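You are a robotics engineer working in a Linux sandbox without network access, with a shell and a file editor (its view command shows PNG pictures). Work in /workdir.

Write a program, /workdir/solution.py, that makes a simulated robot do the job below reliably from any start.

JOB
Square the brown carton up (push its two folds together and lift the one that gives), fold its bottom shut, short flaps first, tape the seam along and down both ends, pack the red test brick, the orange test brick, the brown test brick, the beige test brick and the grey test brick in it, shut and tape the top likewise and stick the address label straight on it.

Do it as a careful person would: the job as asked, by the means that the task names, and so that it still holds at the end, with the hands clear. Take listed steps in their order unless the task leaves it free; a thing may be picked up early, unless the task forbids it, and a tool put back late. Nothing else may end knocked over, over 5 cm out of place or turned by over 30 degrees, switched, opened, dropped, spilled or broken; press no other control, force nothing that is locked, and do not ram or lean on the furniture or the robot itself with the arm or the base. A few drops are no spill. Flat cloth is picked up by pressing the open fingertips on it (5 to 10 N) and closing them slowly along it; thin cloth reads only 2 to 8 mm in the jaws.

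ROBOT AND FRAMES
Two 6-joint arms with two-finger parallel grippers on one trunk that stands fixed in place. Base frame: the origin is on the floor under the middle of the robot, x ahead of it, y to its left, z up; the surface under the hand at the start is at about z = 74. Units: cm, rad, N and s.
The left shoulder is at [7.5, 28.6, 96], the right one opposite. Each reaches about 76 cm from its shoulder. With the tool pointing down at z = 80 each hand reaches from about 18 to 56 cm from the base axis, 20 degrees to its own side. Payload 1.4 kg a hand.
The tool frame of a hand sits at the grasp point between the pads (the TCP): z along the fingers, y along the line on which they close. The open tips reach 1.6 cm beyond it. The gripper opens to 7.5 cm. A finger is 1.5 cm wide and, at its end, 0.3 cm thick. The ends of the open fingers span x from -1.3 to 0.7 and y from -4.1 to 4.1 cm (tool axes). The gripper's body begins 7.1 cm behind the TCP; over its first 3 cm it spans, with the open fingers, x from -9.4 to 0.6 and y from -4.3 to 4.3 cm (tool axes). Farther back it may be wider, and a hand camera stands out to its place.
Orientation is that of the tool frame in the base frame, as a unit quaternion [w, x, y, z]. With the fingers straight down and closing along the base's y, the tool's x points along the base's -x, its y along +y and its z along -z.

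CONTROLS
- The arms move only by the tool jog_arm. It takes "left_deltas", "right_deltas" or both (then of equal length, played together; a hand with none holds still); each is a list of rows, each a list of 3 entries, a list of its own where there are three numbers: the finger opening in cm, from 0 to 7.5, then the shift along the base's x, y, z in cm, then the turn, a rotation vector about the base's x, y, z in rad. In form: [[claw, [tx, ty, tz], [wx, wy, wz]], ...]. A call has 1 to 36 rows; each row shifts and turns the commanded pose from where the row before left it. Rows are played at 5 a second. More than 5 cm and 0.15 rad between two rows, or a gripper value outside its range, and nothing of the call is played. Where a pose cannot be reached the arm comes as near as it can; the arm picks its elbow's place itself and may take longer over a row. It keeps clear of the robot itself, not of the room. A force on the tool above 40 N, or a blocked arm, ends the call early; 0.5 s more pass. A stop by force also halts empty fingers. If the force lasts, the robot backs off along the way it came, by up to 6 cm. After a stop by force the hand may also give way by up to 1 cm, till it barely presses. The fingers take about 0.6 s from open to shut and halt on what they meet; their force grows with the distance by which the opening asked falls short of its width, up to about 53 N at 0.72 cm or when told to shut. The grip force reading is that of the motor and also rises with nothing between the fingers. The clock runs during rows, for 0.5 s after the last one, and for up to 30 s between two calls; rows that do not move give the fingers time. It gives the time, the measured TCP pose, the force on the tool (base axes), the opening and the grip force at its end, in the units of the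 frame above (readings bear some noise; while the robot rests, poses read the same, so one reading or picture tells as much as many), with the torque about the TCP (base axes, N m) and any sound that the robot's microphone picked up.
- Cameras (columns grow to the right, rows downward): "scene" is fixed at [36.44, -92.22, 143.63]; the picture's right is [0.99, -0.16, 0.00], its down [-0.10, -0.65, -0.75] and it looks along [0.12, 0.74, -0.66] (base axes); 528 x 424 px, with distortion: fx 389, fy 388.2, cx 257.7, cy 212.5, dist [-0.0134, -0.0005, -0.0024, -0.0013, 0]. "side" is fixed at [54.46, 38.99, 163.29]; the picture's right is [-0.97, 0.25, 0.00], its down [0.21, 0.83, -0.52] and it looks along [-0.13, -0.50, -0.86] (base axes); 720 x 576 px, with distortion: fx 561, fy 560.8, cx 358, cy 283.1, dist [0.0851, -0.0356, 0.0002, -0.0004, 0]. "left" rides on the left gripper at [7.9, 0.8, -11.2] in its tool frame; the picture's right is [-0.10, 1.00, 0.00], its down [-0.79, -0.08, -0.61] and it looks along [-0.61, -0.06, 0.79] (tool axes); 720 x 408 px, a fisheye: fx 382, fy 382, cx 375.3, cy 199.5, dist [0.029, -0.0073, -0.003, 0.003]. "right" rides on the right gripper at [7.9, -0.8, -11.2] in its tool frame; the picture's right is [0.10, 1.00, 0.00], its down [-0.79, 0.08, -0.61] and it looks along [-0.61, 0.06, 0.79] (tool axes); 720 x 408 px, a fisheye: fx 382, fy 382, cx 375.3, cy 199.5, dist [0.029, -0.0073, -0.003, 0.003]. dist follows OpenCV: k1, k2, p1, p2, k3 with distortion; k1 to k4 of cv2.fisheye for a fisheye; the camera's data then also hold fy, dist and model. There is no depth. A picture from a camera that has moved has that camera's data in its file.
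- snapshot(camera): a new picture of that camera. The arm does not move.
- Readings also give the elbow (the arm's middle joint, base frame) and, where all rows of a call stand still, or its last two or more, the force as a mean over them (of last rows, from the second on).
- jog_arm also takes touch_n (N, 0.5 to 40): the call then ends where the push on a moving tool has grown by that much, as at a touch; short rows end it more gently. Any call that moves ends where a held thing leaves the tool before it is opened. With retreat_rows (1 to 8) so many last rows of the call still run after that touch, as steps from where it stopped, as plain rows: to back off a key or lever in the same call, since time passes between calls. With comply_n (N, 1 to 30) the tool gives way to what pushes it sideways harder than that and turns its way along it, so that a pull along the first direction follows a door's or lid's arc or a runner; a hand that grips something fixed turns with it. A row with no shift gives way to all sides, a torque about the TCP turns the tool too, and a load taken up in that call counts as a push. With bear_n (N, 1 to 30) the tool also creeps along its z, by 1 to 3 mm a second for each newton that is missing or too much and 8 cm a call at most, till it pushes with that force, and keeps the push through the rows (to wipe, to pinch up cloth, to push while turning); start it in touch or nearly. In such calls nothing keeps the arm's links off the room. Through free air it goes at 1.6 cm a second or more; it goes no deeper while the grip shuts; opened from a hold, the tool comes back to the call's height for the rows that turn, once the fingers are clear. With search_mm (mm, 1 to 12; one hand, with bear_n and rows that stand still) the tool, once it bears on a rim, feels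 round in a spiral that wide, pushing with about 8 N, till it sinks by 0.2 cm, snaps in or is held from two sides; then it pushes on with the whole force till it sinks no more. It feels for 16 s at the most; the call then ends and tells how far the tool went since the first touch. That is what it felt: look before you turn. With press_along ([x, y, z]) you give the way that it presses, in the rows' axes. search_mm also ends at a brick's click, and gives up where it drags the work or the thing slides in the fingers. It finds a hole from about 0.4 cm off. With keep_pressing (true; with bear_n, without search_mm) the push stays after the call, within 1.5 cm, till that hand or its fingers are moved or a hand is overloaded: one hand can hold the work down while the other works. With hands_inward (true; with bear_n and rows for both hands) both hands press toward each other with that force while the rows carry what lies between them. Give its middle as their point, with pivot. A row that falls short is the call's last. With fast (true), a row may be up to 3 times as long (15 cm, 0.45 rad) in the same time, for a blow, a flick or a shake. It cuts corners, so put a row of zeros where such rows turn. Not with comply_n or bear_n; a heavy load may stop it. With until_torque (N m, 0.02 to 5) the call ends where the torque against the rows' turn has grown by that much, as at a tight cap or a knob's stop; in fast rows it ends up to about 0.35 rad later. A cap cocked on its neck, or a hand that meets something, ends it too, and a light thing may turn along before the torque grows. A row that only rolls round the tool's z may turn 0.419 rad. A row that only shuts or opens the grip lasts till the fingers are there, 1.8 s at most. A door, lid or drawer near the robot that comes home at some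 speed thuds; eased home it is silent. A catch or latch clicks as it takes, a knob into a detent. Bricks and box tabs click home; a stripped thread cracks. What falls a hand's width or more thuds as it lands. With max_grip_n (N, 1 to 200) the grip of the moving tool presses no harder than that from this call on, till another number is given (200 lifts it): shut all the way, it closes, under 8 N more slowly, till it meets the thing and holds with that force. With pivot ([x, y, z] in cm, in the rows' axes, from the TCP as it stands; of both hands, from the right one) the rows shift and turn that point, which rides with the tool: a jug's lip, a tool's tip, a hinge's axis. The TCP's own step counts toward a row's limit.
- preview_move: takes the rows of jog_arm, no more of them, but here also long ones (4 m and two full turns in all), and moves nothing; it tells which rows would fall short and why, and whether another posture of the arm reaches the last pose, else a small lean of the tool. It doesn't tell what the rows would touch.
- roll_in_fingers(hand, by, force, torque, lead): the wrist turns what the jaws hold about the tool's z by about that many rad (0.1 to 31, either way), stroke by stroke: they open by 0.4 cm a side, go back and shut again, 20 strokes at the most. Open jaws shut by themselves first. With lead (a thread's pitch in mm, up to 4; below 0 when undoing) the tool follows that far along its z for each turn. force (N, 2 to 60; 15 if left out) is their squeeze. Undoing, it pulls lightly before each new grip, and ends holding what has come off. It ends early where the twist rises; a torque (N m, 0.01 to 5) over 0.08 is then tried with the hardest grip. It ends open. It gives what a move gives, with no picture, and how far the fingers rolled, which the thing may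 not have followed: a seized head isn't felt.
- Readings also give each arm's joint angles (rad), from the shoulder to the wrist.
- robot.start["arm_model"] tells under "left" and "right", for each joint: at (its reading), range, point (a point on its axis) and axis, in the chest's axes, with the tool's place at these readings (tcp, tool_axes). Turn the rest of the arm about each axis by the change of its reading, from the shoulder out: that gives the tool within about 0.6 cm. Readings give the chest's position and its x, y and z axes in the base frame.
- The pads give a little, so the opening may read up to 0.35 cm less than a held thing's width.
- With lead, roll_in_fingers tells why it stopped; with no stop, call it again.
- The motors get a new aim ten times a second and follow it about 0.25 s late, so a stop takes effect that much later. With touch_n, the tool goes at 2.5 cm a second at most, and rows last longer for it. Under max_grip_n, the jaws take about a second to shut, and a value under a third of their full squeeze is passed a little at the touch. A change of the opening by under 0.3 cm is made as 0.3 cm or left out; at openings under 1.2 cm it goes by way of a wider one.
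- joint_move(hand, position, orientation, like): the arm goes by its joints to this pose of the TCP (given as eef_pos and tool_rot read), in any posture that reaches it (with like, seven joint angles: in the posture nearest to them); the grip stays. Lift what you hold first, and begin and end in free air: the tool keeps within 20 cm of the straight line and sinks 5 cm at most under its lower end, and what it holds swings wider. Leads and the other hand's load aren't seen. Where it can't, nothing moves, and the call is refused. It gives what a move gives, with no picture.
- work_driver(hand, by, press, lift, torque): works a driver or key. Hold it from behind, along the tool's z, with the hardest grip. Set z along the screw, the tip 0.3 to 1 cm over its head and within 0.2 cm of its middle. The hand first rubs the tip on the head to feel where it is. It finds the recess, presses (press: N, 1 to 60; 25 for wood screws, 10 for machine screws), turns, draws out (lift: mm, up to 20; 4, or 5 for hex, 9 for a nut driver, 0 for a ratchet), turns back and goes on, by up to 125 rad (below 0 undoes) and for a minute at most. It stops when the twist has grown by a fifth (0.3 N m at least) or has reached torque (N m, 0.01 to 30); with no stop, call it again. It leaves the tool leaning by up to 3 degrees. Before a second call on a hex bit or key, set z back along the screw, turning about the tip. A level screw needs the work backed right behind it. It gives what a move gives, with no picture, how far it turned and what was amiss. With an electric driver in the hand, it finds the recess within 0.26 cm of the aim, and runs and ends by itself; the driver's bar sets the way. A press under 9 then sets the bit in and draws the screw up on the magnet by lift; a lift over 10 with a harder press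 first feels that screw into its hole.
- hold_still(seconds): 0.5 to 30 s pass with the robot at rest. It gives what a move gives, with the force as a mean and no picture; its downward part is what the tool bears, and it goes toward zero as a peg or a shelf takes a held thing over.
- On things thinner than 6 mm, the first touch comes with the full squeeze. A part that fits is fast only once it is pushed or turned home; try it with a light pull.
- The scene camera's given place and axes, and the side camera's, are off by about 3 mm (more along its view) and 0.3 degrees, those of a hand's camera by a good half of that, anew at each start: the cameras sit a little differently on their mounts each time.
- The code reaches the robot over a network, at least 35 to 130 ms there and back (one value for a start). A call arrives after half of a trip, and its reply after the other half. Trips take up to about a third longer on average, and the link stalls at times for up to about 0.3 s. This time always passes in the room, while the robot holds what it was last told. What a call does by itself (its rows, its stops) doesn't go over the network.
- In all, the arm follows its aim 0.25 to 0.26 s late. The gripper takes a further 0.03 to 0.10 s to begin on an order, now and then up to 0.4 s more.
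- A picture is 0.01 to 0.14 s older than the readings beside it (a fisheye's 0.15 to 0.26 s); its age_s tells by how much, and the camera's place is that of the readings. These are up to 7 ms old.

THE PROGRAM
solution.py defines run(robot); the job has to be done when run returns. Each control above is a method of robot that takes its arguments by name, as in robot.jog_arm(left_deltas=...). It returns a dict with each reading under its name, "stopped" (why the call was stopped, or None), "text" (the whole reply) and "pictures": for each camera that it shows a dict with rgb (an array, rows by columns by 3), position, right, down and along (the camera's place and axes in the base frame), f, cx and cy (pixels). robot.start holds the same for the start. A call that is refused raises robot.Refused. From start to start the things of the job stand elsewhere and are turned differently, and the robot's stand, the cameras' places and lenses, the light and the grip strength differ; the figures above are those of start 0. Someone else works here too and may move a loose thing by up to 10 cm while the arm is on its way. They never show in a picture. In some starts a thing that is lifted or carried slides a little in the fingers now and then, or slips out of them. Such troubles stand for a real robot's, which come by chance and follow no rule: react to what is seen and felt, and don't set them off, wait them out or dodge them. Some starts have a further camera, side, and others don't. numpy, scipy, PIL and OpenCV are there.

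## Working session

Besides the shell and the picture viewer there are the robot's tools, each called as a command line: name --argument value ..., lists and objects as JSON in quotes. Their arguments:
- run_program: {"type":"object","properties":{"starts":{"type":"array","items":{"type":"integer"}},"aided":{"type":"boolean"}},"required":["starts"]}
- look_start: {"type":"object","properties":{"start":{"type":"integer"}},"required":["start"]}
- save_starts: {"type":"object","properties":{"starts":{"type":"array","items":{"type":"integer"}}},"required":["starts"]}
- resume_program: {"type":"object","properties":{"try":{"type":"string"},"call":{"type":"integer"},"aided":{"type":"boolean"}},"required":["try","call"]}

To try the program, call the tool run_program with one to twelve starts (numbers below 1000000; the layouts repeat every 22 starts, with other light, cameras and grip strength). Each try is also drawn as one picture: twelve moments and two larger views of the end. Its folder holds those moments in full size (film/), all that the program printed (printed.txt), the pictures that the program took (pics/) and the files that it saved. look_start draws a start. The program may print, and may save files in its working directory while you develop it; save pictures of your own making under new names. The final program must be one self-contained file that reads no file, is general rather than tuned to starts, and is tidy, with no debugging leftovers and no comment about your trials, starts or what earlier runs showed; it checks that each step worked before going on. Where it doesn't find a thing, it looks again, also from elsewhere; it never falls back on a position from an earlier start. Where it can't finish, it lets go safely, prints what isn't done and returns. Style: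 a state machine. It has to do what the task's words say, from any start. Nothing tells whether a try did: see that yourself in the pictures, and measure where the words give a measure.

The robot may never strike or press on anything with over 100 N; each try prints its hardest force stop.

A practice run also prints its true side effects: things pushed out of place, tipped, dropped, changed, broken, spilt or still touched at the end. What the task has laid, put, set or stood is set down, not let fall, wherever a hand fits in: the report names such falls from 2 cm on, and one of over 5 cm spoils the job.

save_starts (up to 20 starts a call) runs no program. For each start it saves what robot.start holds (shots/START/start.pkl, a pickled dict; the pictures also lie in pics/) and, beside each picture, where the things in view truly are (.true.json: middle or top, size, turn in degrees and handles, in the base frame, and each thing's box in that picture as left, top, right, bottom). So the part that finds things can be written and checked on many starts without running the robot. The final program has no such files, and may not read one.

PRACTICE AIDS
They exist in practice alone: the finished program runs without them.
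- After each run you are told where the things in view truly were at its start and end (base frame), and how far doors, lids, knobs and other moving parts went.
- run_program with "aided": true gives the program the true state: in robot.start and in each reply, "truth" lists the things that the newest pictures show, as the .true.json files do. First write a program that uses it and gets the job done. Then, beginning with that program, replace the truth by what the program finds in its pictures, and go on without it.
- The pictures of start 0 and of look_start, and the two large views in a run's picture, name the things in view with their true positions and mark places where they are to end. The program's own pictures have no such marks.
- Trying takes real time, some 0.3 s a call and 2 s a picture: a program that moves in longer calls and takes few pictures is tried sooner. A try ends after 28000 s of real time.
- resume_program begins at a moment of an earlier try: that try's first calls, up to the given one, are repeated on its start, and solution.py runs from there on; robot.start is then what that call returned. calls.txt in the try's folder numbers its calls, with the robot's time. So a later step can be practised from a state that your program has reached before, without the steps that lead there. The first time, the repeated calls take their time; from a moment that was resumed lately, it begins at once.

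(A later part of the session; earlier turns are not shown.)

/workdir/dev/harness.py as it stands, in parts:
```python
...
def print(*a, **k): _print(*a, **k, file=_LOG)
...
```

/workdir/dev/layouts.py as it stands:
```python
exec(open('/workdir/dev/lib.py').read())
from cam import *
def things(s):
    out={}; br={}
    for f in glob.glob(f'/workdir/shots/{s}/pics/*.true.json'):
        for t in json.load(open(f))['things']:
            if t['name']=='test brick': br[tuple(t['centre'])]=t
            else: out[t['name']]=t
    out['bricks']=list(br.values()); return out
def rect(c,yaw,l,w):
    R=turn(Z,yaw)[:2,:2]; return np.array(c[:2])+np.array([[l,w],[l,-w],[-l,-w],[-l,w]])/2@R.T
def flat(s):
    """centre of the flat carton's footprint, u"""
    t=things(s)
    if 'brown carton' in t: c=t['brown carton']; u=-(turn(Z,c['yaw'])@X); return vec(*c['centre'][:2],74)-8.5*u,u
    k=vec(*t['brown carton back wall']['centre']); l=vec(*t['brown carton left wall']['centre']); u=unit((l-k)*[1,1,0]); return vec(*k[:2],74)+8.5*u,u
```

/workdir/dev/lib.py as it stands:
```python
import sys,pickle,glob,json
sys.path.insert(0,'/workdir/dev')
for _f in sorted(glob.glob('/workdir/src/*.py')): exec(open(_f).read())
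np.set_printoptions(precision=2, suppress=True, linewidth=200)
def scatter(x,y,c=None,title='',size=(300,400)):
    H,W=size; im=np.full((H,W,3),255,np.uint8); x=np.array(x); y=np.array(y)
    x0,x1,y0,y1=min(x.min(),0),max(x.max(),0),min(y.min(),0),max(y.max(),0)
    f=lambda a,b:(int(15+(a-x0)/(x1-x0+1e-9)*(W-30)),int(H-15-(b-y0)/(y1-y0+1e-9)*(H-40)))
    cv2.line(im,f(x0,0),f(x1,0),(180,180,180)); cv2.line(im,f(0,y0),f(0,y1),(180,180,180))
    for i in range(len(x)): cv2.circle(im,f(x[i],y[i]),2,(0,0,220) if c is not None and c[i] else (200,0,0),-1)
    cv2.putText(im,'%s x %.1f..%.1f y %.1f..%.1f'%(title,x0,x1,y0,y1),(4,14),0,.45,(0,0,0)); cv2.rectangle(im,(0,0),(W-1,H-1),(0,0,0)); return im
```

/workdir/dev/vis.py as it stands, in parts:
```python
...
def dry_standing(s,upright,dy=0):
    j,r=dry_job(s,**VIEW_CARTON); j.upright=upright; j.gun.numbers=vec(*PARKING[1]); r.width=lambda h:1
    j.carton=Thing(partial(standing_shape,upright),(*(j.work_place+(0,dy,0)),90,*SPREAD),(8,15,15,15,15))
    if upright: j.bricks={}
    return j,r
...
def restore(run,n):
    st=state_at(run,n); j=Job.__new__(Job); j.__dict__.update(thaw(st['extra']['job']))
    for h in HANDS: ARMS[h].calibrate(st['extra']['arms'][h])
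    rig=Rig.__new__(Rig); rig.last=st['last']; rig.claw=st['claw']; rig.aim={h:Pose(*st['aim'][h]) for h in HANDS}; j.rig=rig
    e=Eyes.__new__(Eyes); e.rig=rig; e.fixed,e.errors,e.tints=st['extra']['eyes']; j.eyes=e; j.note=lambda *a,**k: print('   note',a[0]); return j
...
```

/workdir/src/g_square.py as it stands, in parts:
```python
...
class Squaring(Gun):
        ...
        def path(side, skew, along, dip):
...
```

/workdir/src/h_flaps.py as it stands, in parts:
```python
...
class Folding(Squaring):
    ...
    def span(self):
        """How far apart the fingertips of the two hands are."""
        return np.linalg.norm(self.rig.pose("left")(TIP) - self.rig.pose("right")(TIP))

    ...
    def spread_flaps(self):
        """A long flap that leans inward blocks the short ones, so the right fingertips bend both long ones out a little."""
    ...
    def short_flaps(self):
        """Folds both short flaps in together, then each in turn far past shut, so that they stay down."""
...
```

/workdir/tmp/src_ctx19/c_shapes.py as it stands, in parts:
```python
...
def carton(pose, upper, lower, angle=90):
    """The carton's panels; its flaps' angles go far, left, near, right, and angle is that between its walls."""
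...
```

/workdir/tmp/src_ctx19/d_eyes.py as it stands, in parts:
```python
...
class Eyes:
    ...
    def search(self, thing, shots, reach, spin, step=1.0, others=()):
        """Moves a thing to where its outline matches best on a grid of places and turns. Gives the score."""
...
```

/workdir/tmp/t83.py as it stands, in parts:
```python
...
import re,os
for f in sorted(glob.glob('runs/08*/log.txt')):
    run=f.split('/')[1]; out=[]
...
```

```bash
cd /workdir && cat src/z_job.py && cat dev/vis.py && cat dev/x dev/final
```

```text
class Job(Labelling):
    """The state machine. A state that works out leads to the one that it returns, or else to the next in NEXT."""

    NEXT = {"survey": "clear_gun", "clear_gun": "slide_carton", "slide_carton": "open_carton", "open_carton": "square",
            "square": "stand_up", "stand_up": "stage_gun", "stage_gun": "crease_flaps", "crease_flaps": "short_flaps",
            "short_flaps": "long_flaps", "long_flaps": "shut_flaps", "shut_flaps": "tape", "tape": "stow_gun",
            "stow_gun": "check_tape", "lay_over": "stand_upright", "stand_upright": "pack", "set_brick": "pack",
            "put_brick": "pack", "spread_flaps": "short_flaps", "fetch_label": "stick_label", "stick_label": "rub_label",
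            "rub_label": "return_gun", "return_gun": "done"}
    MOST_FAILURES = 7

    def back_off(self):
        """Takes the load off the hands and draws empty ones back from whatever they are at."""
        rig = self.rig
        for hand in HANDS:
            pose = rig.pose(hand)
            if self.loads[hand] or (self.holding and hand == "left"):
                continue
            if rig.aim[hand].gap(pose)[0] > 1.5 or clearance(self.balls(hand, pose), self.surroundings()) < 2:
                rig.move(**{hand: pose}, speed=2, claws={hand: max(rig.claw[hand], 2.5)})
                rig.move(**{hand: (pose * Pose(-4 * Z)).shifted(3 * Z)}, speed=1.5)

    def look_round(self, **views):
        """Pictures from all cameras, with the hands named a little farther from their poses at each new attempt.

        The hand whose pose is farther from the other arm goes first."""
        for hand in sorted(views, key=lambda h: -min(apart(self.balls(h, views[h]), self.balls(other(h), self.rig.aim[other(h)])), 10)):
            self.travel(hand, views[hand].shifted(vec(-2, 0, 1.5) * (self.tries % 4)), None if self.loads[hand] else OPEN)
        self.rig.wait(0.5)
        return self.eyes.shoot(*self.eyes.errors)

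    def seek_gun(self):
        """Looks for the gun all over its side of the table, then goes back to the step that needed it."""
        found = self.find_gun(self.look_round(right=VIEWS[0][1].shifted(vec(3, -4, 2))), 180)
        if not found:
            raise Setback("the tape gun was not found")
        self.gun = found
        return self.broken_off

    def seek_bricks(self):
        """Looks for the bricks that are not yet packed on the table, and for those that are not there in the carton."""
        shots = self.look_round(left=VIEWS[self.tries % 2][0], right=Pose((40, -22, 104), plumb(25, 10)))
        shots += self.look_round(left=VIEWS[2][0], right=VIEW_CARTON["right"])
        self.eyes.refind(self.carton, shots, 60)
        self.bricks = {}
        self.find_bricks(shots, STANCES)
        for colour in set(BRICK_COLOURS) - {*self.bricks, *self.packed}:
            fallen = Thing(partial(brick_shape, colour), (*self.carton.numbers[:2], 0))
            if not self.eyes.best([fallen], shots, 9, 90, 1.0, self.carton.parts()).sure(20, 0.4):
                raise Setback(f"the {colour} brick was not found")
            self.packed[colour] = self.packing_grips()[0][-1]
        return "pack"

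    def seek_label(self):
        """Looks for the label on its feeder, and else on the carton."""
        shots = self.look_round(left=VIEW_CARTON["left"].shifted(12 * Y), right=VIEW_CARTON["right"])
        found = self.find_label(shots)
        if found:
            self.label = found
            return "fetch_label"
        if self.eyes.best([Thing(stuck_label, self.carton.numbers[:3] + (0, 0, 90))], shots, 10, 30).sure(40):
            return "return_gun"
        raise Setback("the label was not found")

    def seek_carton(self):
        """Finds where the carton is and which way up, and picks the step that goes on from there."""
        was, here = self.broken_off, self.carton.numbers[:3]
        self.holding = False
        self.back_off()
        self.stow_gun()
        shots = self.look_round(**VIEW_CARTON)
        if was in ("slide_carton", "open_carton", "square", "stand_up"):
            guesses = {state: Thing(tube_shape, (*here, angle), (20,), hinges=[3])
                       for state, angle in (("slide_carton", 2), ("square", 40), ("stand_up", 85))}
            guesses.update({"stage_gun": standing(False, here, SPREAD)} if was == "stand_up" else {})
        elif was in ("lay_over", "stand_upright"):
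            guesses = {"lay_over": standing(False, here, SHUT), "stand_upright": Thing(lying_shape, (*here, 90), (1,)),
                       "pack": standing(True, here, SPREAD)}
        else:
            guesses = {was: standing(self.upright, here, self.carton.numbers[4:])}
        found = [state for state, thing in guesses.items() if self.eyes.refind(thing, shots, 100, wide=15)]
        if not found:
            raise Setback("the carton was not found")
        state = max(found, key=lambda state: guesses[state].matched ** 2 / guesses[state].seen)
        self.carton, self.upright = guesses[state], self.upright or state == "pack"
        if self.carton.shape is tube_shape:
            angle = self.carton.numbers[3]
            return "slide_carton" if angle < 8 else "square" if angle < 74 else "stand_up"
        return state

    def work(self, state="survey"):
        """Runs the states till the job is done or one of them has failed too often. Gives the last state."""
        while state != "done":
            step = state, self.seams, len(self.packed)
            self.tries = self.failures[step]
            if self.tries == self.MOST_FAILURES:
                break
            self.visits[state] += 1
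            self.note("== %s t%.0f" % (state, self.rig.last["time"]), plain=True)
            try:
                state = getattr(self, state)() or self.NEXT[state]
            except Setback as setback:
                print(f"{state}: {setback}")
                self.failures[step] += 1
                if not state.startswith(("seek", "shift")):
                    self.broken_off = setback.then or state
                state = setback.state or state
                with suppress(Setback):
                    self.back_off()
            if self.note("next", state=state): return state
        return state

    def leave(self):
        """Sets down what the hands still hold and takes them clear of everything."""
        self.holding = False
        with suppress(Setback):
            self.back_off()
        with suppress(Setback):
            self.stow_gun()
        for hand in HANDS:
            with suppress(Setback):
                if self.loads[hand] and self.rig.width(hand) > 2.8:
                    self.errand = self.errand[0], hand, self.bricks[self.errand[0]].numbers
                    self.set_brick()
                self.travel(hand, REST[hand], None if self.loads[hand] else OPEN)

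    def report(self, state):
        steps = {"squaring the carton up": self.visits["stage_gun"], "shutting and taping the bottom": self.seams > 0,
                 **{f"packing the {colour} brick": colour in self.packed for colour in BRICK_COLOURS},
                 "shutting and taping the top": self.seams > 1, "sticking the label on": self.visits["return_gun"],
                 "putting the tape gun back": state == "done" or self.gun_home is None}
        left = [step for step, done in steps.items() if not done]
        print(f"Gave up at {state}. Not done: {', '.join(left)}." if left else "The carton is packed, taped and labelled.")


def run(robot):
    job = Job(robot)
    state = job.work()
    if state != "survey":
        job.leave()
    job.report(state)
exec(open('/workdir/dev/layouts.py').read()); exec(open('/workdir/dev/dry.py').read().split('\n',1)[1])
import time
class FakeRig:
    def __init__(s,q,w): s.q,s.w=q,w
    def joints(s,h): return np.array(s.q[h],float)
    def width(s,h): return s.w[h]
    def pose(s,h): return ARMS[h].chain(s.joints(h)+ARMS[h].offsets)[0]
class FakeRobot:
    start={'pictures':{'scene':0,'side':0,'left':0,'right':0}}
def picture(path):
    d=json.load(open(path[:-4]+'.json')); d['rgb']=cv2.imread(path)[...,::-1].copy(); return d
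def start_eyes(s):
    st=pickle.load(open(f'/workdir/shots/{s}/start.pkl','rb')); rig=FakeRig({h:np.degrees(np.delete(st[h+'_joint angles'],2)) for h in HANDS},{h:7.5 for h in HANDS})
    for a in ARMS.values(): a.calibrate(np.zeros(9))
    e=Eyes(FakeRobot,rig); return e,{n:e.develop(n,st['pictures'][n]) for n in st['pictures']}
def overlay(shot,things,zoom=1,box=None,mask=True):
    im=shot.picture['rgb'][...,::-1].copy()
    if mask: im[shot.free<.5]=im[shot.free<.5]//2+np.uint8([60,0,60])
    x0,y0=0,0
    if box: x0,y0,x1,y1=box; im=im[y0:y1,x0:x1]
    im=cv2.resize(im,None,fx=zoom,fy=zoom,interpolation=cv2.INTER_CUBIC)
    allp=[t.parts() if hasattr(t,'parts') else t for t in things if t is not None]
    for i,parts in enumerate(allp):
        f=shot.edges(parts,[p for k,v in enumerate(allp) if k!=i for p in v],.3)
        if f is None: continue
        owner,local,n,off,w=f; P=np.array([parts[o][0](l) for o,l in zip(owner,local)]); u=shot.project(P)
        for a,o,ww,sc in zip(u,off,w,shot.scale(P)):
            good=ww>.3 and abs(o)<2.2*math.hypot(.6,.1*sc)
            cv2.circle(im,(int((a[0]-x0+.5)*zoom),int((a[1]-y0+.5)*zoom)),1,(0,255,0) if good else (0,0,255),-1)
    return im
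def sheet(ims,cols,path='/workdir/tmp/s.png'):
    h=max(i.shape[0] for i in ims); w=max(i.shape[1] for i in ims); ims=[cv2.copyMakeBorder(i,0,h-i.shape[0],0,w-i.shape[1],0) for i in ims]
    while len(ims)%cols: ims.append(np.zeros_like(ims[0]))
    cv2.imwrite(path,np.vstack([np.hstack(ims[i:i+cols]) for i in range(0,len(ims),cols)]))
def true_gun_numbers(t): return vec(*(vec(*t['handles'][0][:2])+turn(Z,t['yaw'])[:2,:2]@(12.95,2.6)),t['yaw'])
def true_flat(s):
    m,u=flat(s); c=m+8.5*u; return vec(c[0],c[1],math.degrees(math.atan2(u[1],u[0]))-90)
def true_things(s,e,shots):
    """Things at their true places; brick colours from the pictures."""
    tr=things(s); out=[Thing(flat_shape,true_flat(s))]
    for t in tr['bricks']:
        c=max(BRICK_COLOURS,key=lambda c:sum(sh.agreement(sh.probes(brick_shape(c,(*t['centre'][:2],t['yaw']))[:1],.8),np.zeros((1,3)))[0] for sh in shots))
        out.append(Thing(partial(brick_shape,c),(*t['centre'][:2],t['yaw'])))
    return out
def load_survey(s,run=52):
    data=pickle.load(open(glob.glob(f'/workdir/runs/{run:03d}_start{s}/survey.pkl')[0],'rb'))
    for a in ARMS.values(): a.calibrate(np.zeros(9))
    rig=FakeRig(None,None); rig.calibrate=lambda h,e: ARMS[h].calibrate(e)
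    e=Eyes(FakeRobot,rig); shots=[]; truth={}
    for name,p,q,w,t in data:
        p['rgb']=cv2.imdecode(p['png'],1); rig.q,rig.w=q,w; shots.append(e.develop(name,p))
        for x in (t['things'] if isinstance(t,dict) else t or []): truth[(x['name'],tuple(x.get('centre',())))]=x
    return e,shots,list(truth.values())
def true_survey(s):
    e,shots,tr=load_survey(s); e.errors,wb=pickle.load(open(f'/workdir/tmp/tcal{s}.pkl','rb'))
    for h in HANDS: ARMS[h].calibrate(e.errors[h][6:])
    for x,w in zip(shots,wb): x.wobble=w.copy(); x.pose=x.place(e.errors[x.name],x.wobble); x.mask_arms()
    return e,shots,tr
def layout(s):
    t=things(s); l=t['address label']; f=true_flat(s)
    bricks=[Block(level((*b['centre'],),b['yaw']),BRICK) for b in t['bricks']]
    feeder=Block(level((*l['centre'][:2],77.75),l['yaw']+90)*Pose((2.6,0,0)),(11.8,12,7.5))
    return level((*f[:2],TABLE),f[2]),bricks,feeder

def dry_job(s,**k):
    j,r=dry(**k); t=things(s); l=t['address label']
    j.carton=Thing(flat_shape,true_flat(s)); j.gun=Thing(gun_shape,pickle.load(open('/workdir/tmp/guns.pkl','rb'))[s]); j.gun_home=j.gun.numbers.copy(); j.label=Thing(label_shape,(*l['centre'][:2],l['yaw']+90))
    j.bricks={c:Thing(partial(brick_shape,c),(*b['centre'][:2],b['yaw'])) for c,b in zip(BRICK_COLOURS,t['bricks'])}
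    j.work_place=j.find_work_place(); j.look=lambda *a,**k: True; j.holds_gun=lambda: True; r.job=j; return j,r
_P=None
def fake_shot(hand,poses,w=7.5):
    global _P
    if _P is None: _P=pickle.load(open('/workdir/shots/4/start.pkl','rb'))['pictures']
    rig=FakeRig({h:NOMINAL[h].solve(poses[h])[0] for h in HANDS},{h:w for h in HANDS}); p=dict(_P[hand])
    if hand in HANDS:
        s=1 if hand=='left' else -1; C=poses[hand]*Pose((7.9,.8*s,-11.2),np.column_stack([(-.1*s,1,0),(-.79,-.08*s,-.61),(-.61,-.06*s,.79)]))
        p.update(position=C.p,right=C.R[:,0],down=C.R[:,1],along=C.R[:,2])
    x=Shot(hand,p,rig); x.pose=x.given; x.mask_arms(); return x
def visible(shot,parts):
    P=np.vstack([a(b.points) for a,b in parts]); return (shot.sample(shot.free,shot.project(P)[None])>.9).mean()

def dry_standing(s,upright,dy=0):
    j,r=dry_job(s,**VIEW_CARTON); j.upright=upright; j.gun.numbers=vec(*PARKING[1]); r.width=lambda h:1
    j.carton=Thing(partial(standing_shape,upright),(*(j.work_place+(0,dy,0)),90,*SPREAD),(8,15,15,15,15))
    if upright: j.bricks={}
    return j,r
def names():
    n=len(finger_balls(0)); return ['fin']*n+['body']*12+['neck']*2+['stalk']*6+['cam']+['wr0','wr1','wr2','pitch']+['fore']*6+['upper']*7
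def closest(L,R,wl=0,wr=0):
    a,b=arm_balls('left',L,wl),arm_balls('right',R,wr); d=np.linalg.norm(a[:,None,:3]-b[None,:,:3],axis=2)-a[:,None,3]-b[None,:,3]; i,k=np.unravel_index(d.argmin(),d.shape); N=names(); return '%.1f %s-%s'%(d.min(),N[i],N[k])

_H=open('/workdir/dev/harness.py').read(); _C=open('/workdir/dev/common.py').read(); exec(_C[_C.index('def freeze'):_C.index('def make_job')])
_CK={}
def state_at(run,n):
    if run not in _CK: _CK[run]=pickle.load(open(f'/workdir/runs/{run}/ckpt.pkl','rb'))[1]
    return pickle.loads(_CK[run][n])
def restore(run,n):
    st=state_at(run,n); j=Job.__new__(Job); j.__dict__.update(thaw(st['extra']['job']))
    for h in HANDS: ARMS[h].calibrate(st['extra']['arms'][h])
    rig=Rig.__new__(Rig); rig.last=st['last']; rig.claw=st['claw']; rig.aim={h:Pose(*st['aim'][h]) for h in HANDS}; j.rig=rig
    e=Eyes.__new__(Eyes); e.rig=rig; e.fixed,e.errors,e.tints=st['extra']['eyes']; j.eyes=e; j.note=lambda *a,**k: print('   note',a[0]); return j
def pic_path(run,n):
    snaps=[int(l.split()[0]) for l in open(f'/workdir/runs/{run}/calls.txt') if 'snapshot' in l]
    pics=sorted(glob.glob(f'/workdir/runs/{run}/pics/*.png'),key=lambda p:int(p.split('/')[-1].split('_')[0]))
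    return pics[snaps.index(n)-len(snaps)]
def shots_at(run,*ns):
    j=restore(run,ns[0]); out=[]
    for n in ns:
        p=pic_path(run,n); out.append(j.eyes.develop(p.split('_')[-1][:-4],picture(p)))
    return j,out

def spring_force(run,n,hand,at=None):
    """force at the fingertips from the joints' deflection, in the carton's frame"""
    j=restore(run,n); st=state_at(run,n); arm=NOMINAL[hand]; q=j.rig.joints(hand); cmd=arm.solve(Pose(*st['sent'][hand]))[0]-Rig.SAG
    tool,axes,pts=arm.chain(q); p=tool(TIP) if at is None else (tool*j.gun_grip.inv()).p; J=np.cross(axes,p-pts); dq=cmd-q
    w=1/(Rig.FRICTION*Arm.SPRINGS); F=np.linalg.lstsq(J*w[:,None],dq*Arm.SPRINGS*w,rcond=None)[0]
    return j.box.R.T@F, dq, Pose(*st['sent'][hand]).gap(j.rig.reading(hand)), j.box.R.T@j.rig.force(hand), j.box.inv()(j.rig.pose(hand)(TIP))
#!/bin/bash
# usage: dev/x [try call]... < experiment source
cd /workdir; mkdir -p exps; n=$(ls exps | wc -l); cat > exps/e$n.py
R="["; while [ -n "$1" ]; do R="$R(\"$1\", $2), "; shift 2; done; R="$R]"
(cat src/a_base.py src/b_rig.py $(ls src/[c-z]_*.py) dev/harness.py $(ls dev/common.py 2>/dev/null) exps/e$n.py; echo; echo "RESUME = $R") > solution.py; python3 -m py_compile solution.py && echo built e$n
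#!/usr/bin/env python3
"""Builds the final solution.py from src, without the development notes."""
import glob,re,sys
s=''.join(open(f).read() for f in sorted(glob.glob('/workdir/src/*.py')))
s=''.join(l for l in s.splitlines(True) if 'self.note(' not in l)
out=sys.argv[1] if len(sys.argv)>1 else '/workdir/solution.py'
open(out,'w').write(s); compile(s,out,'exec'); print('built',out,s.count('\n'),'lines')
```

```bash
cd /workdir && cat src/j_pack.py
```

```text
def lying_shape(numbers):
    """The carton on its side, with its bottom taped and its open top towards the robot."""
    return carton(on_table(numbers) * LYING, SPREAD, SHUT, numbers[3])


def brick_at(numbers):
    return on_table(numbers, BRICK[2] / 2)


def brick_grip(side, lean, offset, skew=0.0, tilt=0.0):
    """The tool in a brick's frame: the camera towards one end (side), the fingers leaning that way and set off along it.

    skew and tilt turn the jaws out of line with the brick, which comes into line as they close."""
    return level((0, 0, 0), 90 - 90 * side) * tip(turn(Z, skew) @ turn(X, tilt) @ turn(Y, -lean) @ frame(-Z, X), (offset, 0, -0.3))


def held_brick(colour, pose, numbers):
    return brick(pose * nudge(numbers), colour)


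HOVER = 6.5
ASIDE = {"left": Pose((32, 44, 104), heading(-35, 30)), "right": VIEW_CARTON["right"]}  # where a hand waits for the other
# The bricks lie in one layer, in two rows. A row has its place along the seam and the lean and offset of the grip that
# fits in there. Each of its slots has a place across the seam, the place that the brick is pushed to, and the hand's tilt.
ROWS = ((-6.0, (-18, 2.0), ((5.1, 5.1, 22), (-0.4, 1.2, 4), (-4.6, -4.6, -9))),
        (4.2, (4, -2.4), ((4.0, 4.0, 22), (-2.4, -2.4, 0))))


class Packing(Taping):
    """Turning the carton upright and putting the bricks in it."""

    def lay_over(self):
        """The fingertips squeeze the end walls near an upper corner; lifted there, the carton swings on to its side."""
        rig, y = self.rig, self.work_place[1]
        self.check_place()
        self.squeeze_ends(lambda *push: at_end_walls(self.box * Pose((-6.5, 0, -5)), (-115, 20), (20, 22), *push), 9)
        lifted = (at_end_walls(level((38.5, y - 2, TABLE + 15), 8), (-100, 18), (35, 26)),
                  at_end_walls(level((40, y - 2, TABLE + 22), 6), (-90, 18), (34, 35)))
        rig.move(**in_step(*lifted), speed=1, spin=3, rest=2)
        self.note("lifted", ["scene"])
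        end = partial(at_end_walls, level((46, y - 1, TABLE + WIDTH - 2.4), 6), (-90, 18), (40, 28))
        rig.move(**in_step(at_end_walls(level((43.5, y - 1.5, TABLE + 21.5), 6), (-90, 18), (34, 35)), end()), speed=0.7, spin=3, rest=2)
        self.note("lowered", ["scene"])
        rig.move(**in_step(end(0), end(0, 3)), speed=1, spin=3, rest=2)
        self.carton = Thing(lying_shape, (46, y - 1, 6, 90), (1,))
        self.travel("left", VIEW_CARTON["left"], OPEN)
        if not self.look(self.carton, "left", "scene", count=60):
            raise Setback("the carton does not lie on its side", "seek_carton")

    def stand_upright(self):
        self.tip_up(WALL / 2 + BOARD, 5)
        self.carton, self.upright = standing(True, self.work_place, SPREAD), True
        self.inspect()

    def comfort(self, hand, pose, blocks):
        """1 where a hand has reach and room to spare for a brick, and below 0 where it has not enough."""
        margin = ARMS[hand].margin(pose, pose.shifted(HOVER * Z))
        if margin < 4:
            return margin / 8 - 1
        balls = arm_balls(hand, pose, 6.5)
        return min(margin / 8, ease(hand, pose) / 8, clearance(balls, blocks) / 1.2, clearance(balls[balls[:, 3] > 0.7], ROOM) / 1.2, 1)

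    def choose(self, place, blocks, ways):
        """Of the ways to take a brick (cost, hand, grip's numbers, ...), the best one and its merit."""
        best = (-np.inf, None)
        for cost, hand, grip, *rest in sorted(ways, key=lambda way: way[0]):
            if 1 - cost <= best[0]:
                break
            merit = self.comfort(hand, brick_at(place) * brick_grip(*grip), blocks) - cost
            best = max(best, (merit, (hand, grip, *rest)), key=lambda way: way[0])
        return best

    def packing_grips(self):
        """The ways in which the right hand can take a brick so that it goes into a row that is not yet full."""
        return [(abs(skew) / 60 + abs(more) / 30, "right", (side, lean + more, offset, skew), row)
                for row, (_, (lean, offset), slots) in enumerate(ROWS) if list(self.packed.values()).count(row) < len(slots)
                for side in (1, -1) for skew in (0, 12, -12) for more in (0, 6, -6)]

    def scoop(self, hand, pose):
        """With tilted jaws, the lower fingertip slides up to the brick on the table, so that the upper one gets well behind it."""
        rise = pose.R[2, 1]
        across = unit(pose.R[:, 1] * (rise, rise, 0))
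        low = ARMS[hand].lean(pose.shifted((2.5 * abs(rise) - 1.3) * Z), -2 * Z)
        self.rig.move(**{hand: [pose.shifted(height * Z - 0.6 * across) for height in (3.5, 1.3)]}, speed=1.2, rest=0)
        self.rig.move(**{hand: [low.shifted(-0.6 * across), low.shifted(1.0 * across)]}, speed=0.4, rest=2)

    def pick_brick(self, colour, hand, grip):
        rig, thing = self.rig, self.bricks[colour]
        claw = min(OPEN, 6.5 + np.abs(grip[3:]).sum() / 16)
        before = brick_at(thing.numbers)
        self.travel(other(hand), ASIDE[other(hand)], OPEN)
        self.travel(hand, (before * brick_grip(*grip)).shifted(HOVER * Z), claw)
        rig.settle(**{hand: (before * brick_grip(*grip)).shifted(HOVER * Z)})
        rest = [one for one in self.bricks.values() if one is not thing]
        found = self.look(thing, hand, wide=18, others=self.carton.parts() + [part for one in rest for part in one.parts()])
        if not found or any(np.linalg.norm(one.numbers[:2] - thing.numbers[:2]) < 3.5 for one in rest):
            raise Setback(f"the {colour} brick was not where it had been", "seek_bricks")
        if np.greater(before.gap(brick_at(thing.numbers)), (2, 12)).any():
            raise Setback(f"the {colour} brick has been moved")
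        pose = brick_at(thing.numbers) * brick_grip(*grip)
        if abs(pose.R[2, 1]) < 0.2:
            rig.move(**{hand: [pose.shifted(3.5 * Z), pose]}, speed=1.2, rest=2)
        else:
            self.scoop(hand, pose)
        rig.grip(hand, 0)
        self.loads[hand], self.brick_grip = brick(brick_grip(*grip[:3]).inv(), colour), grip[:3]
        if rig.width(hand) > 2.8:
            rig.move(**{hand: pose.shifted(4.5 * Z)}, speed=1.5)
        self.note("picked %s w%.2f" % (colour, rig.width(hand)))
        self.check_brick(hand)

    def check_brick(self, hand):
        if not 2.8 < self.rig.width(hand) < 5.2 or "left the tool" in self.rig.last["text"]:
            self.rig.grip(hand, 6.5)
            self.loads[hand] = []
            raise Setback("the brick is not in the hand", "seek_bricks")

    def pass_brick(self, colour, blocks):
        """Picks a brick up, to be set down where the right hand can take it for packing."""
        thing = self.bricks[colour]
        ways = [(abs(lean) / 150 + abs(offset) / 20 + abs(skew) / 60 + abs(tilt) / 45 + self.tries % 3 * (side == 1) / 10, hand, (side, lean, offset, skew, tilt))
                for hand in HANDS for side in (1, -1) for lean in (0, 15, -15, 30, -30, -45) for offset in (0, 2.2, -2.2)
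                for skew in (0, 14, -14, 28, -28) for tilt in (0, 8, -8, 16, -16, 24, -24)]
        merit, (hand, grip) = self.choose(thing.numbers, blocks, ways)
        best = (-np.inf, None)
        for x, y in sorted(itertools.product(range(35, 54, 3), range(-9, 16, 3)), key=lambda p: math.hypot(p[0] - 40, p[1] - 1)):
            for yaw in sorted(range(0, 360, 20), key=lambda a: abs(wrap(a - thing.numbers[2]))):
                points = body_points(brick_shape(colour, (x, y, yaw))[:1])
                worth = min(points[:, 0].min() - 32.5, self.comfort(hand, brick_at((x, y, yaw)) * brick_grip(*grip[:3]), blocks))
                if worth > best[0]:
                    worth = min(worth, clearance(points, blocks) / 2.5, self.choose((x, y, yaw), blocks, self.packing_grips())[0])
                    best = max(best, (worth, vec(x, y, yaw)), key=lambda spot: spot[0])
            if best[0] > 0.9:
                break
        self.note("pass %s %s %s %.2f to %s %.2f" % (colour, hand, grip, merit, best[1], best[0]))
        self.pick_brick(colour, hand, grip)
        self.errand = colour, hand, best[1]

    def lay_brick_down(self, colour, blocks):
        """Tips a brick that stands on end over with the closed fingertips, towards free table."""
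        x, y, yaw = self.bricks[colour].numbers

        def stroke(way, spin, lean):
            R = turn(Z, spin) @ turn(Y, lean) @ frame(-Z, X)
            return [level((x, y, TABLE), way) * tip(R, (along, 0, height)) for along, height in ((-5.5, 12), (-5.5, 7.3), (3.2, 7.3), (3.2, 12))]

        def merit(choice):
            hand, way, spin, lean = choice
            lands = on_table((x, y, way))(6.5 * X)
            points = body_points(brick_shape(colour, (*lands[:2], way)))
            room = min(points[:, 0].min() - 30, clearance(points, blocks), *(self.comfort(hand, pose, blocks) for pose in stroke(way, spin, lean)[1:3]))
            return room - math.hypot(lands[0] - 45, lands[1] - 5) / 100 - abs(lean) / 200

        hand, *way = sorted(itertools.product(HANDS, (yaw, yaw + 180), (0, 90, 180, 270), (0, 20, -20)), key=merit)[-1 - self.tries // 2]
        self.note("tip %s %s %s %.2f" % (colour, hand, way, merit((hand, *way))))
        self.travel(other(hand), ASIDE[other(hand)], OPEN)
        self.travel(hand, stroke(*way)[0], 0)
        self.rig.settle(**{hand: stroke(*way)[0]})
        self.rig.move(**{hand: stroke(*way)}, speed=1)

    def set_brick(self):
        """Sets the brick that is being passed down on the table."""
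        rig, (colour, hand, place) = self.rig, self.errand
        pose = brick_at(place) * brick_grip(*self.brick_grip)
        self.check_brick(hand)
        self.travel(hand, pose.shifted(4.5 * Z))
        self.check_brick(hand)
        rig.settle(**{hand: pose.shifted(4.5 * Z)})
        rig.move(**{hand: pose.shifted(1.2 * Z)}, speed=1.2, rest=0)
        rig.move(**{hand: pose.shifted(-0.3 * Z)}, speed=0.4, rest=2)
        rig.grip(hand, 6.5)
        self.loads[hand], self.bricks[colour].numbers = [], place.copy()
        self.visits[colour] += 1
        rig.move(**{hand: pose.shifted(HOVER * Z)}, speed=2)

    def put_brick(self):
        """Lowers the brick in the right hand between the open flaps and sets it on the carton's floor."""
        rig, (colour, row) = self.rig, self.errand
        along, (lean, offset), slots = ROWS[row]
        across, pushed, tilt = slots[list(self.packed.values()).count(row)]
        grip = brick_grip(1, lean, offset)

        def lying(across, along, height, tilt):
            edge = BRICK[1] / 2 * abs(math.sin(math.radians(tilt)))
            return self.box * Pose((across, along, BOARD - WALL + BRICK[2] / 2 + height + 0.85 * edge), turn(Y, -tilt) @ turn(Z, 90))

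        def way_in():
            return [lying(1, along / 3, 20.5, 22) * grip, lying(across / 3, along * 0.6, 12, 6 + tilt / 3) * grip,
                    lying(across * 0.8, along * 0.9, 7, tilt) * grip, lying(across, along, 4, tilt) * grip]

        for _ in range(3):
            before = self.box
            self.check_brick("right")
            self.travel("right", way_in()[0])
            self.check_brick("right")
            rig.settle(right=way_in()[0])
            held = Thing(partial(held_brick, colour, rig.pose("right") * grip.inv()), np.zeros(6), (1, 0.2, 0.7, 3, 8, 3))
            shots = self.eyes.shoot("right", "scene")
            self.eyes.fit([held], shots[:1], (1.5, 1.0, 0.6, 0.3))
            if self.eyes.refind(self.carton, shots, 60, held.parts(), unfold=False) and np.less(before.gap(self.box), (2, 7)).all():
                break
        else:
            raise Setback("the carton was not where it had been", "seek_carton")
        self.note("held %s %d/%d" % (held.numbers, held.matched, held.seen))
        along -= np.clip(held.numbers[0], -1.2, 1.2) / 2 if held.sure(20) else 0
        rig.move(right=way_in()[1:], speed=2, spin=4, rest=0)
        self.check_brick("right")
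        rig.move(right=[lying(across, along, 1, tilt) * grip], speed=1, rest=0)
        rig.move(right=[lying(place, along, 0, tilt) * grip for place in (across, pushed)], speed=0.4, rest=2)
        for shift in (1.2, 2.0):
            if (rig.pose("right") * grip.inv()).p[2] > lying(across, along, 1.7, tilt).p[2]:
                self.note("rides on another")
                rig.move(right=[lying(across - shift, along + shift * (row - 0.5), height, tilt) * grip for height in (2, 0)], speed=0.4, rest=2)
        self.note("down %s" % (self.box.inv() * rig.pose("right") * grip.inv()).p.round(1), ["right"])
        rig.grip("right", 5.3)
        self.loads["right"], self.packed[colour] = [], row
        del self.bricks[colour]
        rig.move(right=rig.aim["right"] * Pose(-3 * Z), speed=1, rest=0)
        rig.move(right=way_in()[-2::-1], speed=2.5)

    def pack(self):
        """Picks up the next brick, for the carton or for a place from which it can be packed."""
        colour = next((colour for colour in BRICK_COLOURS if colour not in self.packed), None)
        if colour is None:
            return "spread_flaps"
        self.check_place()
        blocks = self.obstacles(colour) + blocks_of(self.carton.parts())
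        if self.bricks[colour].parts()[0][0].p[2] > TABLE + 4:
            self.lay_brick_down(colour, blocks)
            raise Setback(f"the {colour} brick stood on end", "seek_bricks")
        merit, (_, grip, row) = self.choose(self.bricks[colour].numbers, blocks, self.packing_grips())
        if merit < 0.55 - 0.25 * self.visits[colour]:
            self.pass_brick(colour, blocks)
            return "set_brick"
        self.note("pack %s %s row %d %.2f" % (colour, grip, row, merit))
        self.pick_brick(colour, "right", grip)
        self.errand = colour, row
        return "put_brick"
```

```bash
cd /workdir && cat dev/dry.py && cat > tmp/t90.py <<'EOF'
exec(open('/workdir/dev/vis.py').read())
class E:
    errors={}
    def shoot(s,*a): return [0]
    def fit(s,t,*a,**k): pass
    def refind(s,*a,**k): return True
for s in (4,5,9,16,17):
    j,r=dry_standing(s,1); j.eyes=E(); r.width=lambda h:0.27; j.carton.numbers[3]=90; j.carton.numbers[4:]=0; j.check_place=lambda *a:0
    j.visits['spread_flaps']=1
    j.spread_flaps()
    try: j.short_flaps()
    except Setback as e: print('setback',e)
    print(s,'|'.join(r.out))
EOF
python3 tmp/t90.py
```

```text
exec(open('/workdir/dev/lib.py').read())
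def bdist(a,b): return (np.linalg.norm(a[:,None,:3]-b[None,:,:3],axis=2)-a[:,None,3]-b[None,:,3]).min()
class Dry(Rig):
    """Plays paths on paper: least joint margin and hand-hand gap per note."""
    def __init__(self,left=None,right=None):
        self.aim={'left':left or Pose((40,22,102),heading(-60,30)),'right':right or Pose((33,-48,103),heading(0,45))}; self.claw={h:0 for h in HANDS}; self.reset(); self.heard=Counter(); self.stops=0; self.last={'text':'','stopped':None}; self.rows=0
    def reset(self): self.m={h:99 for h in HANDS}; self.gap=99; self.room=99
    job=None
    def pose(self,h): return self.aim[h]
    def width(self,h): return self.claw[h]
    def wait(self,s): self.rows+=5*s
    def settle(self,**k): pass
    def play(self,paths):
        n=max(len(p) for p in paths.values()); paths=self.even({h:list(p)+[p[-1]]*(n-len(p)) for h,p in paths.items()}); n=max(len(p) for p in paths.values()); self.rows+=n+3
        for i in range(n):
            for h,p in paths.items(): self.aim[h],self.claw[h]=p[i]; self.m[h]=min(self.m[h],ARMS[h].margin(p[i][0]))
            if i%2==0 or i==n-1:
                b=[arm_balls(h,self.aim[h],self.claw[h]) for h in HANDS]; self.gap=min(self.gap,bdist(*b))
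                if self.job: self.room=min(self.room,clearance(np.vstack(b),self.job.obstacles()+ROOM[1:]))
        return True
    def note(self,tag,cams=(),quiet=False,plain=False,state=None,roller=False):
        if quiet or state: return
        self.out.append('%s %d/%d/%.0f'%(tag[:80 if tag[:3] in ('tra','way','pas','pac','lab') else 7],self.m['left'],self.m['right'],self.gap)+(' ROOM%.0f'%self.room if self.room<2 else '')); self.reset()
    out=[]
def dry(**k):
    r=Dry(**k); r.out=[]; j=Job.__new__(Job); j.rig=r; j.note=r.note; j.loads={h:[] for h in HANDS}; j.gun_grip=None; j.upright=False; j.packed={}; j.holding=False; j.seams=0; j.tries=0; j.visits=Counter(); j.failures=Counter(); return j,r
4 spread 43/10/16|spread 99/32/16|both 13 30/18/12|both 12 31/51/7|right o 99/59/5|left ov 10/33/2|inspect 12/3/4
5 spread 43/10/22|spread 99/31/23|both 13 30/12/12|both 12 31/49/8|right o 99/58/5|left ov 20/40/2|inspect 21/9/4
9 spread 43/10/16|spread 99/32/16|both 13 30/18/12|both 12 31/51/7|right o 99/59/5|left ov 10/33/2|inspect 12/3/4
16 spread 43/10/16|spread 99/32/16|both 13 30/18/12|both 12 31/51/7|right o 99/59/5|left ov 10/33/2|inspect 12/3/4
17 spread 43/10/16|spread 99/32/16|both 13 30/18/12|both 12 31/51/7|right o 99/59/5|left ov 10/33/2|inspect 12/3/4
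```

```bash
cd /workdir && cat src/e_job.py && grep -n "SPREAD\b" src/*.py | head -5
```

```text
def other(hand):
    return HANDS[hand == "left"]


def body_points(parts):
    """Spheres of no size along the edges of a thing's parts."""
    points = np.vstack([pose(prism.points[::2]) for pose, prism in parts])
    return np.c_[points, np.zeros(len(points))]


VIEWS = (  # poses of the left and the right hand from which their cameras cover the table
    (Pose((33, 24, 100), heading(-5, 72)), Pose((33, -52, 100), heading(-15, 75))),
    (Pose((42, 28, 98), frame((0.2, -0.2, -1), Y)), Pose((44, -28, 98), frame((0.25, 0, -1), Y))),
    (Pose((42, 6, 98), frame((0.3, 0, -1), (-0.5, -1, 0))), Pose((38, -44, 97), heading(55, 62))),
    (Pose((40, 10, 97), heading(-72, 52)), Pose((28, -36, 97), heading(10, 52))),
)


REST = {"left": Pose((34, 20, 108), heading(-40, 40)), "right": Pose((28, -52, 108), heading(10, 40))}
ROOM = [Block(Pose((55, -20, TABLE - 5)), (66, 200, 10)), Block(Pose((83, 0, 90)), (20, 80, 40))]  # the table, the instruction card


class Bench:
    """What is known about the things on the table, and the ways of finding them."""

    def __init__(self, robot):
        self.robot, self.rig = robot, Rig(robot)
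        self.eyes = Eyes(robot, self.rig)
        self.carton = self.gun = self.label = self.gun_grip = self.gun_home = self.work_place = None
        self.label_grip = self.label_along = self.brick_grip = self.errand = None
        self.bricks, self.packed = {}, {}  # the bricks on the table, and the rows of those in the carton
        self.upright = self.holding = False  # whether the carton's top is up, and whether the left hand holds its flaps shut
        self.seams = 0
        self.visits, self.failures, self.tries, self.broken_off = Counter(), Counter(), 0, None
        self.loads = {hand: [] for hand in HANDS}  # the parts of what each hand holds, in its own frame

    def find_bricks(self, shots, stances=("flat",)):
        for colour in BRICK_COLOURS:
            if colour in self.bricks or colour in self.packed:
                continue
            spots, fits = self.eyes.spots(colour, shots, (22, 78, -25, 52), TABLE + 2.5, 4, 3), []
            for stance in stances:
                guesses = [Thing(partial(brick_shape, colour, stance=stance), (*spot, 0)) for spot in spots]
                found = self.eyes.best(guesses, shots, 3, 90, 0.75, self.carton.parts())
                if found and found.sure(20 * math.sqrt(len(shots))):
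                    fits.append(found)
                    if found.sure(0, 0.88):
                        break
            if fits:
                self.bricks[colour] = max(fits, key=lambda fit: fit.matched ** 2 / fit.seen)

    def find_gun(self, shots, spin=60):
        spots = self.eyes.spots("plastic", shots, (28, 85, -92, -20), TABLE + 5.5, 5, 3)
        found = self.eyes.best([Thing(gun_shape, (*spot, 15)) for spot in spots], shots, 2.25, spin, 0.75, self.carton.parts())
        return found if found and found.sure(40) else None

    def find_label(self, shots):
        spots = self.eyes.spots("white", shots, (46, 76, -15, 35), TABLE + LABEL_HEIGHT, 6, 4)
        found = self.eyes.best([Thing(label_shape, (*spot, 0)) for spot in spots], shots, 3, 50, 0.75)
        return found if found and found.sure(60, 0.7) else None

    def survey(self):
        """Looks at the table from several sides, finds everything and calibrates the arms on it."""
        rig, eyes = self.rig, self.eyes
        shots = [eyes.develop(name, picture) for name, picture in rig.last.get("pictures", {}).items() if name in eyes.errors]
        self.bricks = {}
        for left, right in VIEWS:
            lower = -2.0 * self.tries * Z
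            rig.glide(left=left.shifted(lower), right=right.shifted(lower))
            rig.wait(0.5)
            shots += eyes.shoot("scene", *HANDS)
        fixed = [shot for shot in shots if shot.name not in HANDS]
        self.carton = eyes.best([Thing(flat_shape, (45, -17, 10))], fixed[-2:], 21, 32, 1.5)
        if not self.carton.sure(60):
            raise Setback("the carton was not found")
        self.find_bricks(fixed[:4])
        self.gun = self.find_gun(fixed[-2:])
        if not eyes.calibrate([t for t in (self.carton, self.gun, *self.bricks.values()) if t], shots):
            raise Setback("the hands' cameras could not be matched with the table")
        self.bricks = {colour: thing for colour, thing in self.bricks.items() if thing.sure(150, 0.65)}
        self.find_bricks(shots)
        self.gun = self.gun if self.gun and self.gun.sure(150) else self.find_gun(shots)
        self.label = self.find_label(shots)
        if not self.gun or not self.label or len(self.bricks) < len(BRICK_COLOURS):
            raise Setback("not everything was found")

    def obstacles(self, *but):
        """Blocks for the bricks on the table, the label feeder and the label that sticks out of it."""
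        feeder = on_table(self.label.numbers, FEEDER[2] / 2)
        bricks = blocks_of(thing.parts()[0] for colour, thing in self.bricks.items() if colour not in but)
        return [*bricks, Block(feeder * Pose(2.6 * X), FEEDER), Block(feeder, (11.4, 7.6, LABEL_HEIGHT))]

    def surroundings(self):
        """Blocks for all that a hand has to keep clear of."""
        gun = [] if self.gun_grip else blocks_of(self.gun.parts()[:2] + self.gun.parts()[3:])
        carried = {prism.colour for parts in self.loads.values() for _, prism in parts}
        return ROOM + self.obstacles(*carried) + gun + blocks_of(self.carton.parts())

    def balls(self, hand, pose, claw=None):
        """Spheres that fill an arm and what it holds."""
        balls = arm_balls(hand, pose, self.rig.claw[hand] if claw is None else claw)
        if self.loads[hand]:
            balls = np.vstack([balls, body_points([(pose * place, prism) for place, prism in self.loads[hand]])])
        return balls

    def route(self, hand, goal, claw):
        """The plainest way to a pose that keeps a hand clear of the things and of the other arm."""
        rig, blocks, start = self.rig, self.surroundings(), self.rig.aim[hand]
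        others = self.balls(other(hand), rig.aim[other(hand)])

        @lru_cache(maxsize=None)
        def room(a, b):
            poses = ARMS[hand].swing(a, b)
            sweep = [self.balls(hand, pose, claw) for pose in poses]
            return min(clearance(np.vstack(sweep), blocks), min(apart(balls, others) for balls in sweep[::-2]) - 2, 0.8 * ease(hand, *poses[::-2]) + 1)

        leaving, arriving = ([[], *([end.shifted(rise * Z)] for rise in (6, 13, 20)), [(end * Pose(-7 * Z)).shifted(4 * Z)]] for end in (start, goal))
        routes = [a + via + b + [goal] for via in ([], [REST[hand]]) for a in leaving for b in arriving]
        enough, best = min(3.2 if self.loads[hand] else 2.5, room(goal, goal) - 0.2), (-np.inf, None)
        for route in sorted(routes, key=len):
            gap = min(room(a, b) for a, b in zip([start] + route, route))
            if gap > best[0] + 0.2:
                best = (gap, route)
            if gap >= enough:
                break
        self.note("travel %s %.1f via %d" % (hand, best[0], len(best[1]) - 1), quiet=best[0] >= 1.5)
        if best[0] < min(0, room(start, start), room(goal, goal)) - 2 - self.tries:
            raise Setback(f"the {hand} arm has no clear way", "seek_carton" if self.visits["slide_carton"] else None)
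        return best[1]

    def travel(self, hand, goal, claw=None):
        """Takes a hand to a pose; where the arm falls short on the way, it goes on from there by a new route."""
        rig = self.rig
        claw = rig.claw[hand] if claw is None else claw
        for _ in range(3):
            if rig.glide(claws={hand: claw}, **{hand: self.route(hand, goal, claw)}):
                return
            if NOMINAL[hand].margin(rig.reading(hand)) < 0.3:
                rig.unwind(hand)
            elif not rig.last["stopped"]:
                rig.catch_up(hand, rig.pose(hand))
            if rig.aim[hand].gap(ARMS[hand].nearest(goal))[0] < 2:
                return
            if rig.last["stopped"]:
                break
        raise Setback(f"the {hand} arm did not get through")

    def look(self, thing, *cameras, count=40, **options):
        """Fits a thing to new pictures from the cameras named, and if they don't show it, from all cameras."""
        shots = self.eyes.shoot(*cameras)
        if self.eyes.refind(thing, shots, count, **options):
            return True
        shots += self.eyes.shoot(*(name for name in self.eyes.errors if name not in cameras))
        return self.eyes.refind(thing, shots, count, **options)

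    def approach(self, hand, thing, hover, claw, cameras=None, **options):
        """Takes a hand to its pose by a thing, hover(), and follows the thing if it is seen to lie elsewhere."""
        for _ in range(4):
            pose = hover()
            self.travel(hand, pose, claw)
            self.rig.settle(**{hand: pose})
            if not self.look(thing, *(cameras or [hand]), **options):
                return False
            distance, angle = pose.gap(hover())
            if distance < 1.5 and angle < 8:
                return True
        return False
src/c_shapes.py:84:SPREAD, SHUT = (0, 0, 0, 0), (90, 90, 90, 90)
src/c_shapes.py:137:    return carton(on_table(numbers) * LYING, SPREAD, SPREAD, 2)
src/c_shapes.py:142:    return carton(on_table(numbers) * LYING, SPREAD, SPREAD, numbers[3])
src/c_shapes.py:152:    return carton(rim(taped, numbers) * Pose((0, 8.5 * math.cos(math.radians(numbers[3])), 0)), numbers[4:], SHUT if taped else SPREAD, numbers[3])
src/g_square.py:48:            if clearance(body_points(carton(on_table(place, WALL), SPREAD, SHUT)), self.obstacles()) > 4.5:
```

```bash
cd /workdir && cat > tmp/t91.py <<'EOF'
exec(open('/workdir/dev/vis.py').read())
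import re,os
for d in sorted(glob.glob('/workdir/runs/08[01]_*')):
    run=os.path.basename(d); out=[]
    for l in open(d+'/log.txt'):
        if re.search(r'\bboth\b',l[:40]):
            m=re.search(r'#(\d+)',l); n=int(m.group(1))
            try:
                j=restore(run,n); out.append('%d:%.1f'%(n,j.span()))
            except Exception as e: out.append('%d:%s'%(n,e))
    print(run,out)
EOF
python3 tmp/t91.py; grep -n "both" runs/081_start273/log.txt | cut -c1-200 | head
```

```text
080_start266 ['163:11.9', '507:12.4']
080_start276 ['149:11.5', '473:12.1']
080_start279 ['146:11.8', '441:12.0']
080_start284 ['121:11.6', '448:12.3']
081_start267 ['131:11.7', '444:11.7']
081_start271 ['109:12.2', '424:12.2']
081_start273 ['117:11.4', '417:27.0', '461:27.0', '508:12.2']
081_start274 ['120:11.9', '511:12.5']
41:   TRUE #117 both lbf 82; lw 88; rbf 81; carton [36.8, -32.1, 87.6] yaw -55.0 tilt 90
176:   TRUE #417 both ktf 4; lbf 90; lw 88; rbf 90; carton [55.2, -24.6, 79.2] yaw -56.0 tilt 90
222:   TRUE #461 both ktf 4; lbf 90; lw 88; rbf 90; carton [55.7, -26.5, 79.2] yaw -62.0 tilt 90
271:   TRUE #508 both lbf 90; ltf 86; lw 89; rtf 78; carton [52.6, -21.3, 79.2] yaw -59.0 tilt 90
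```

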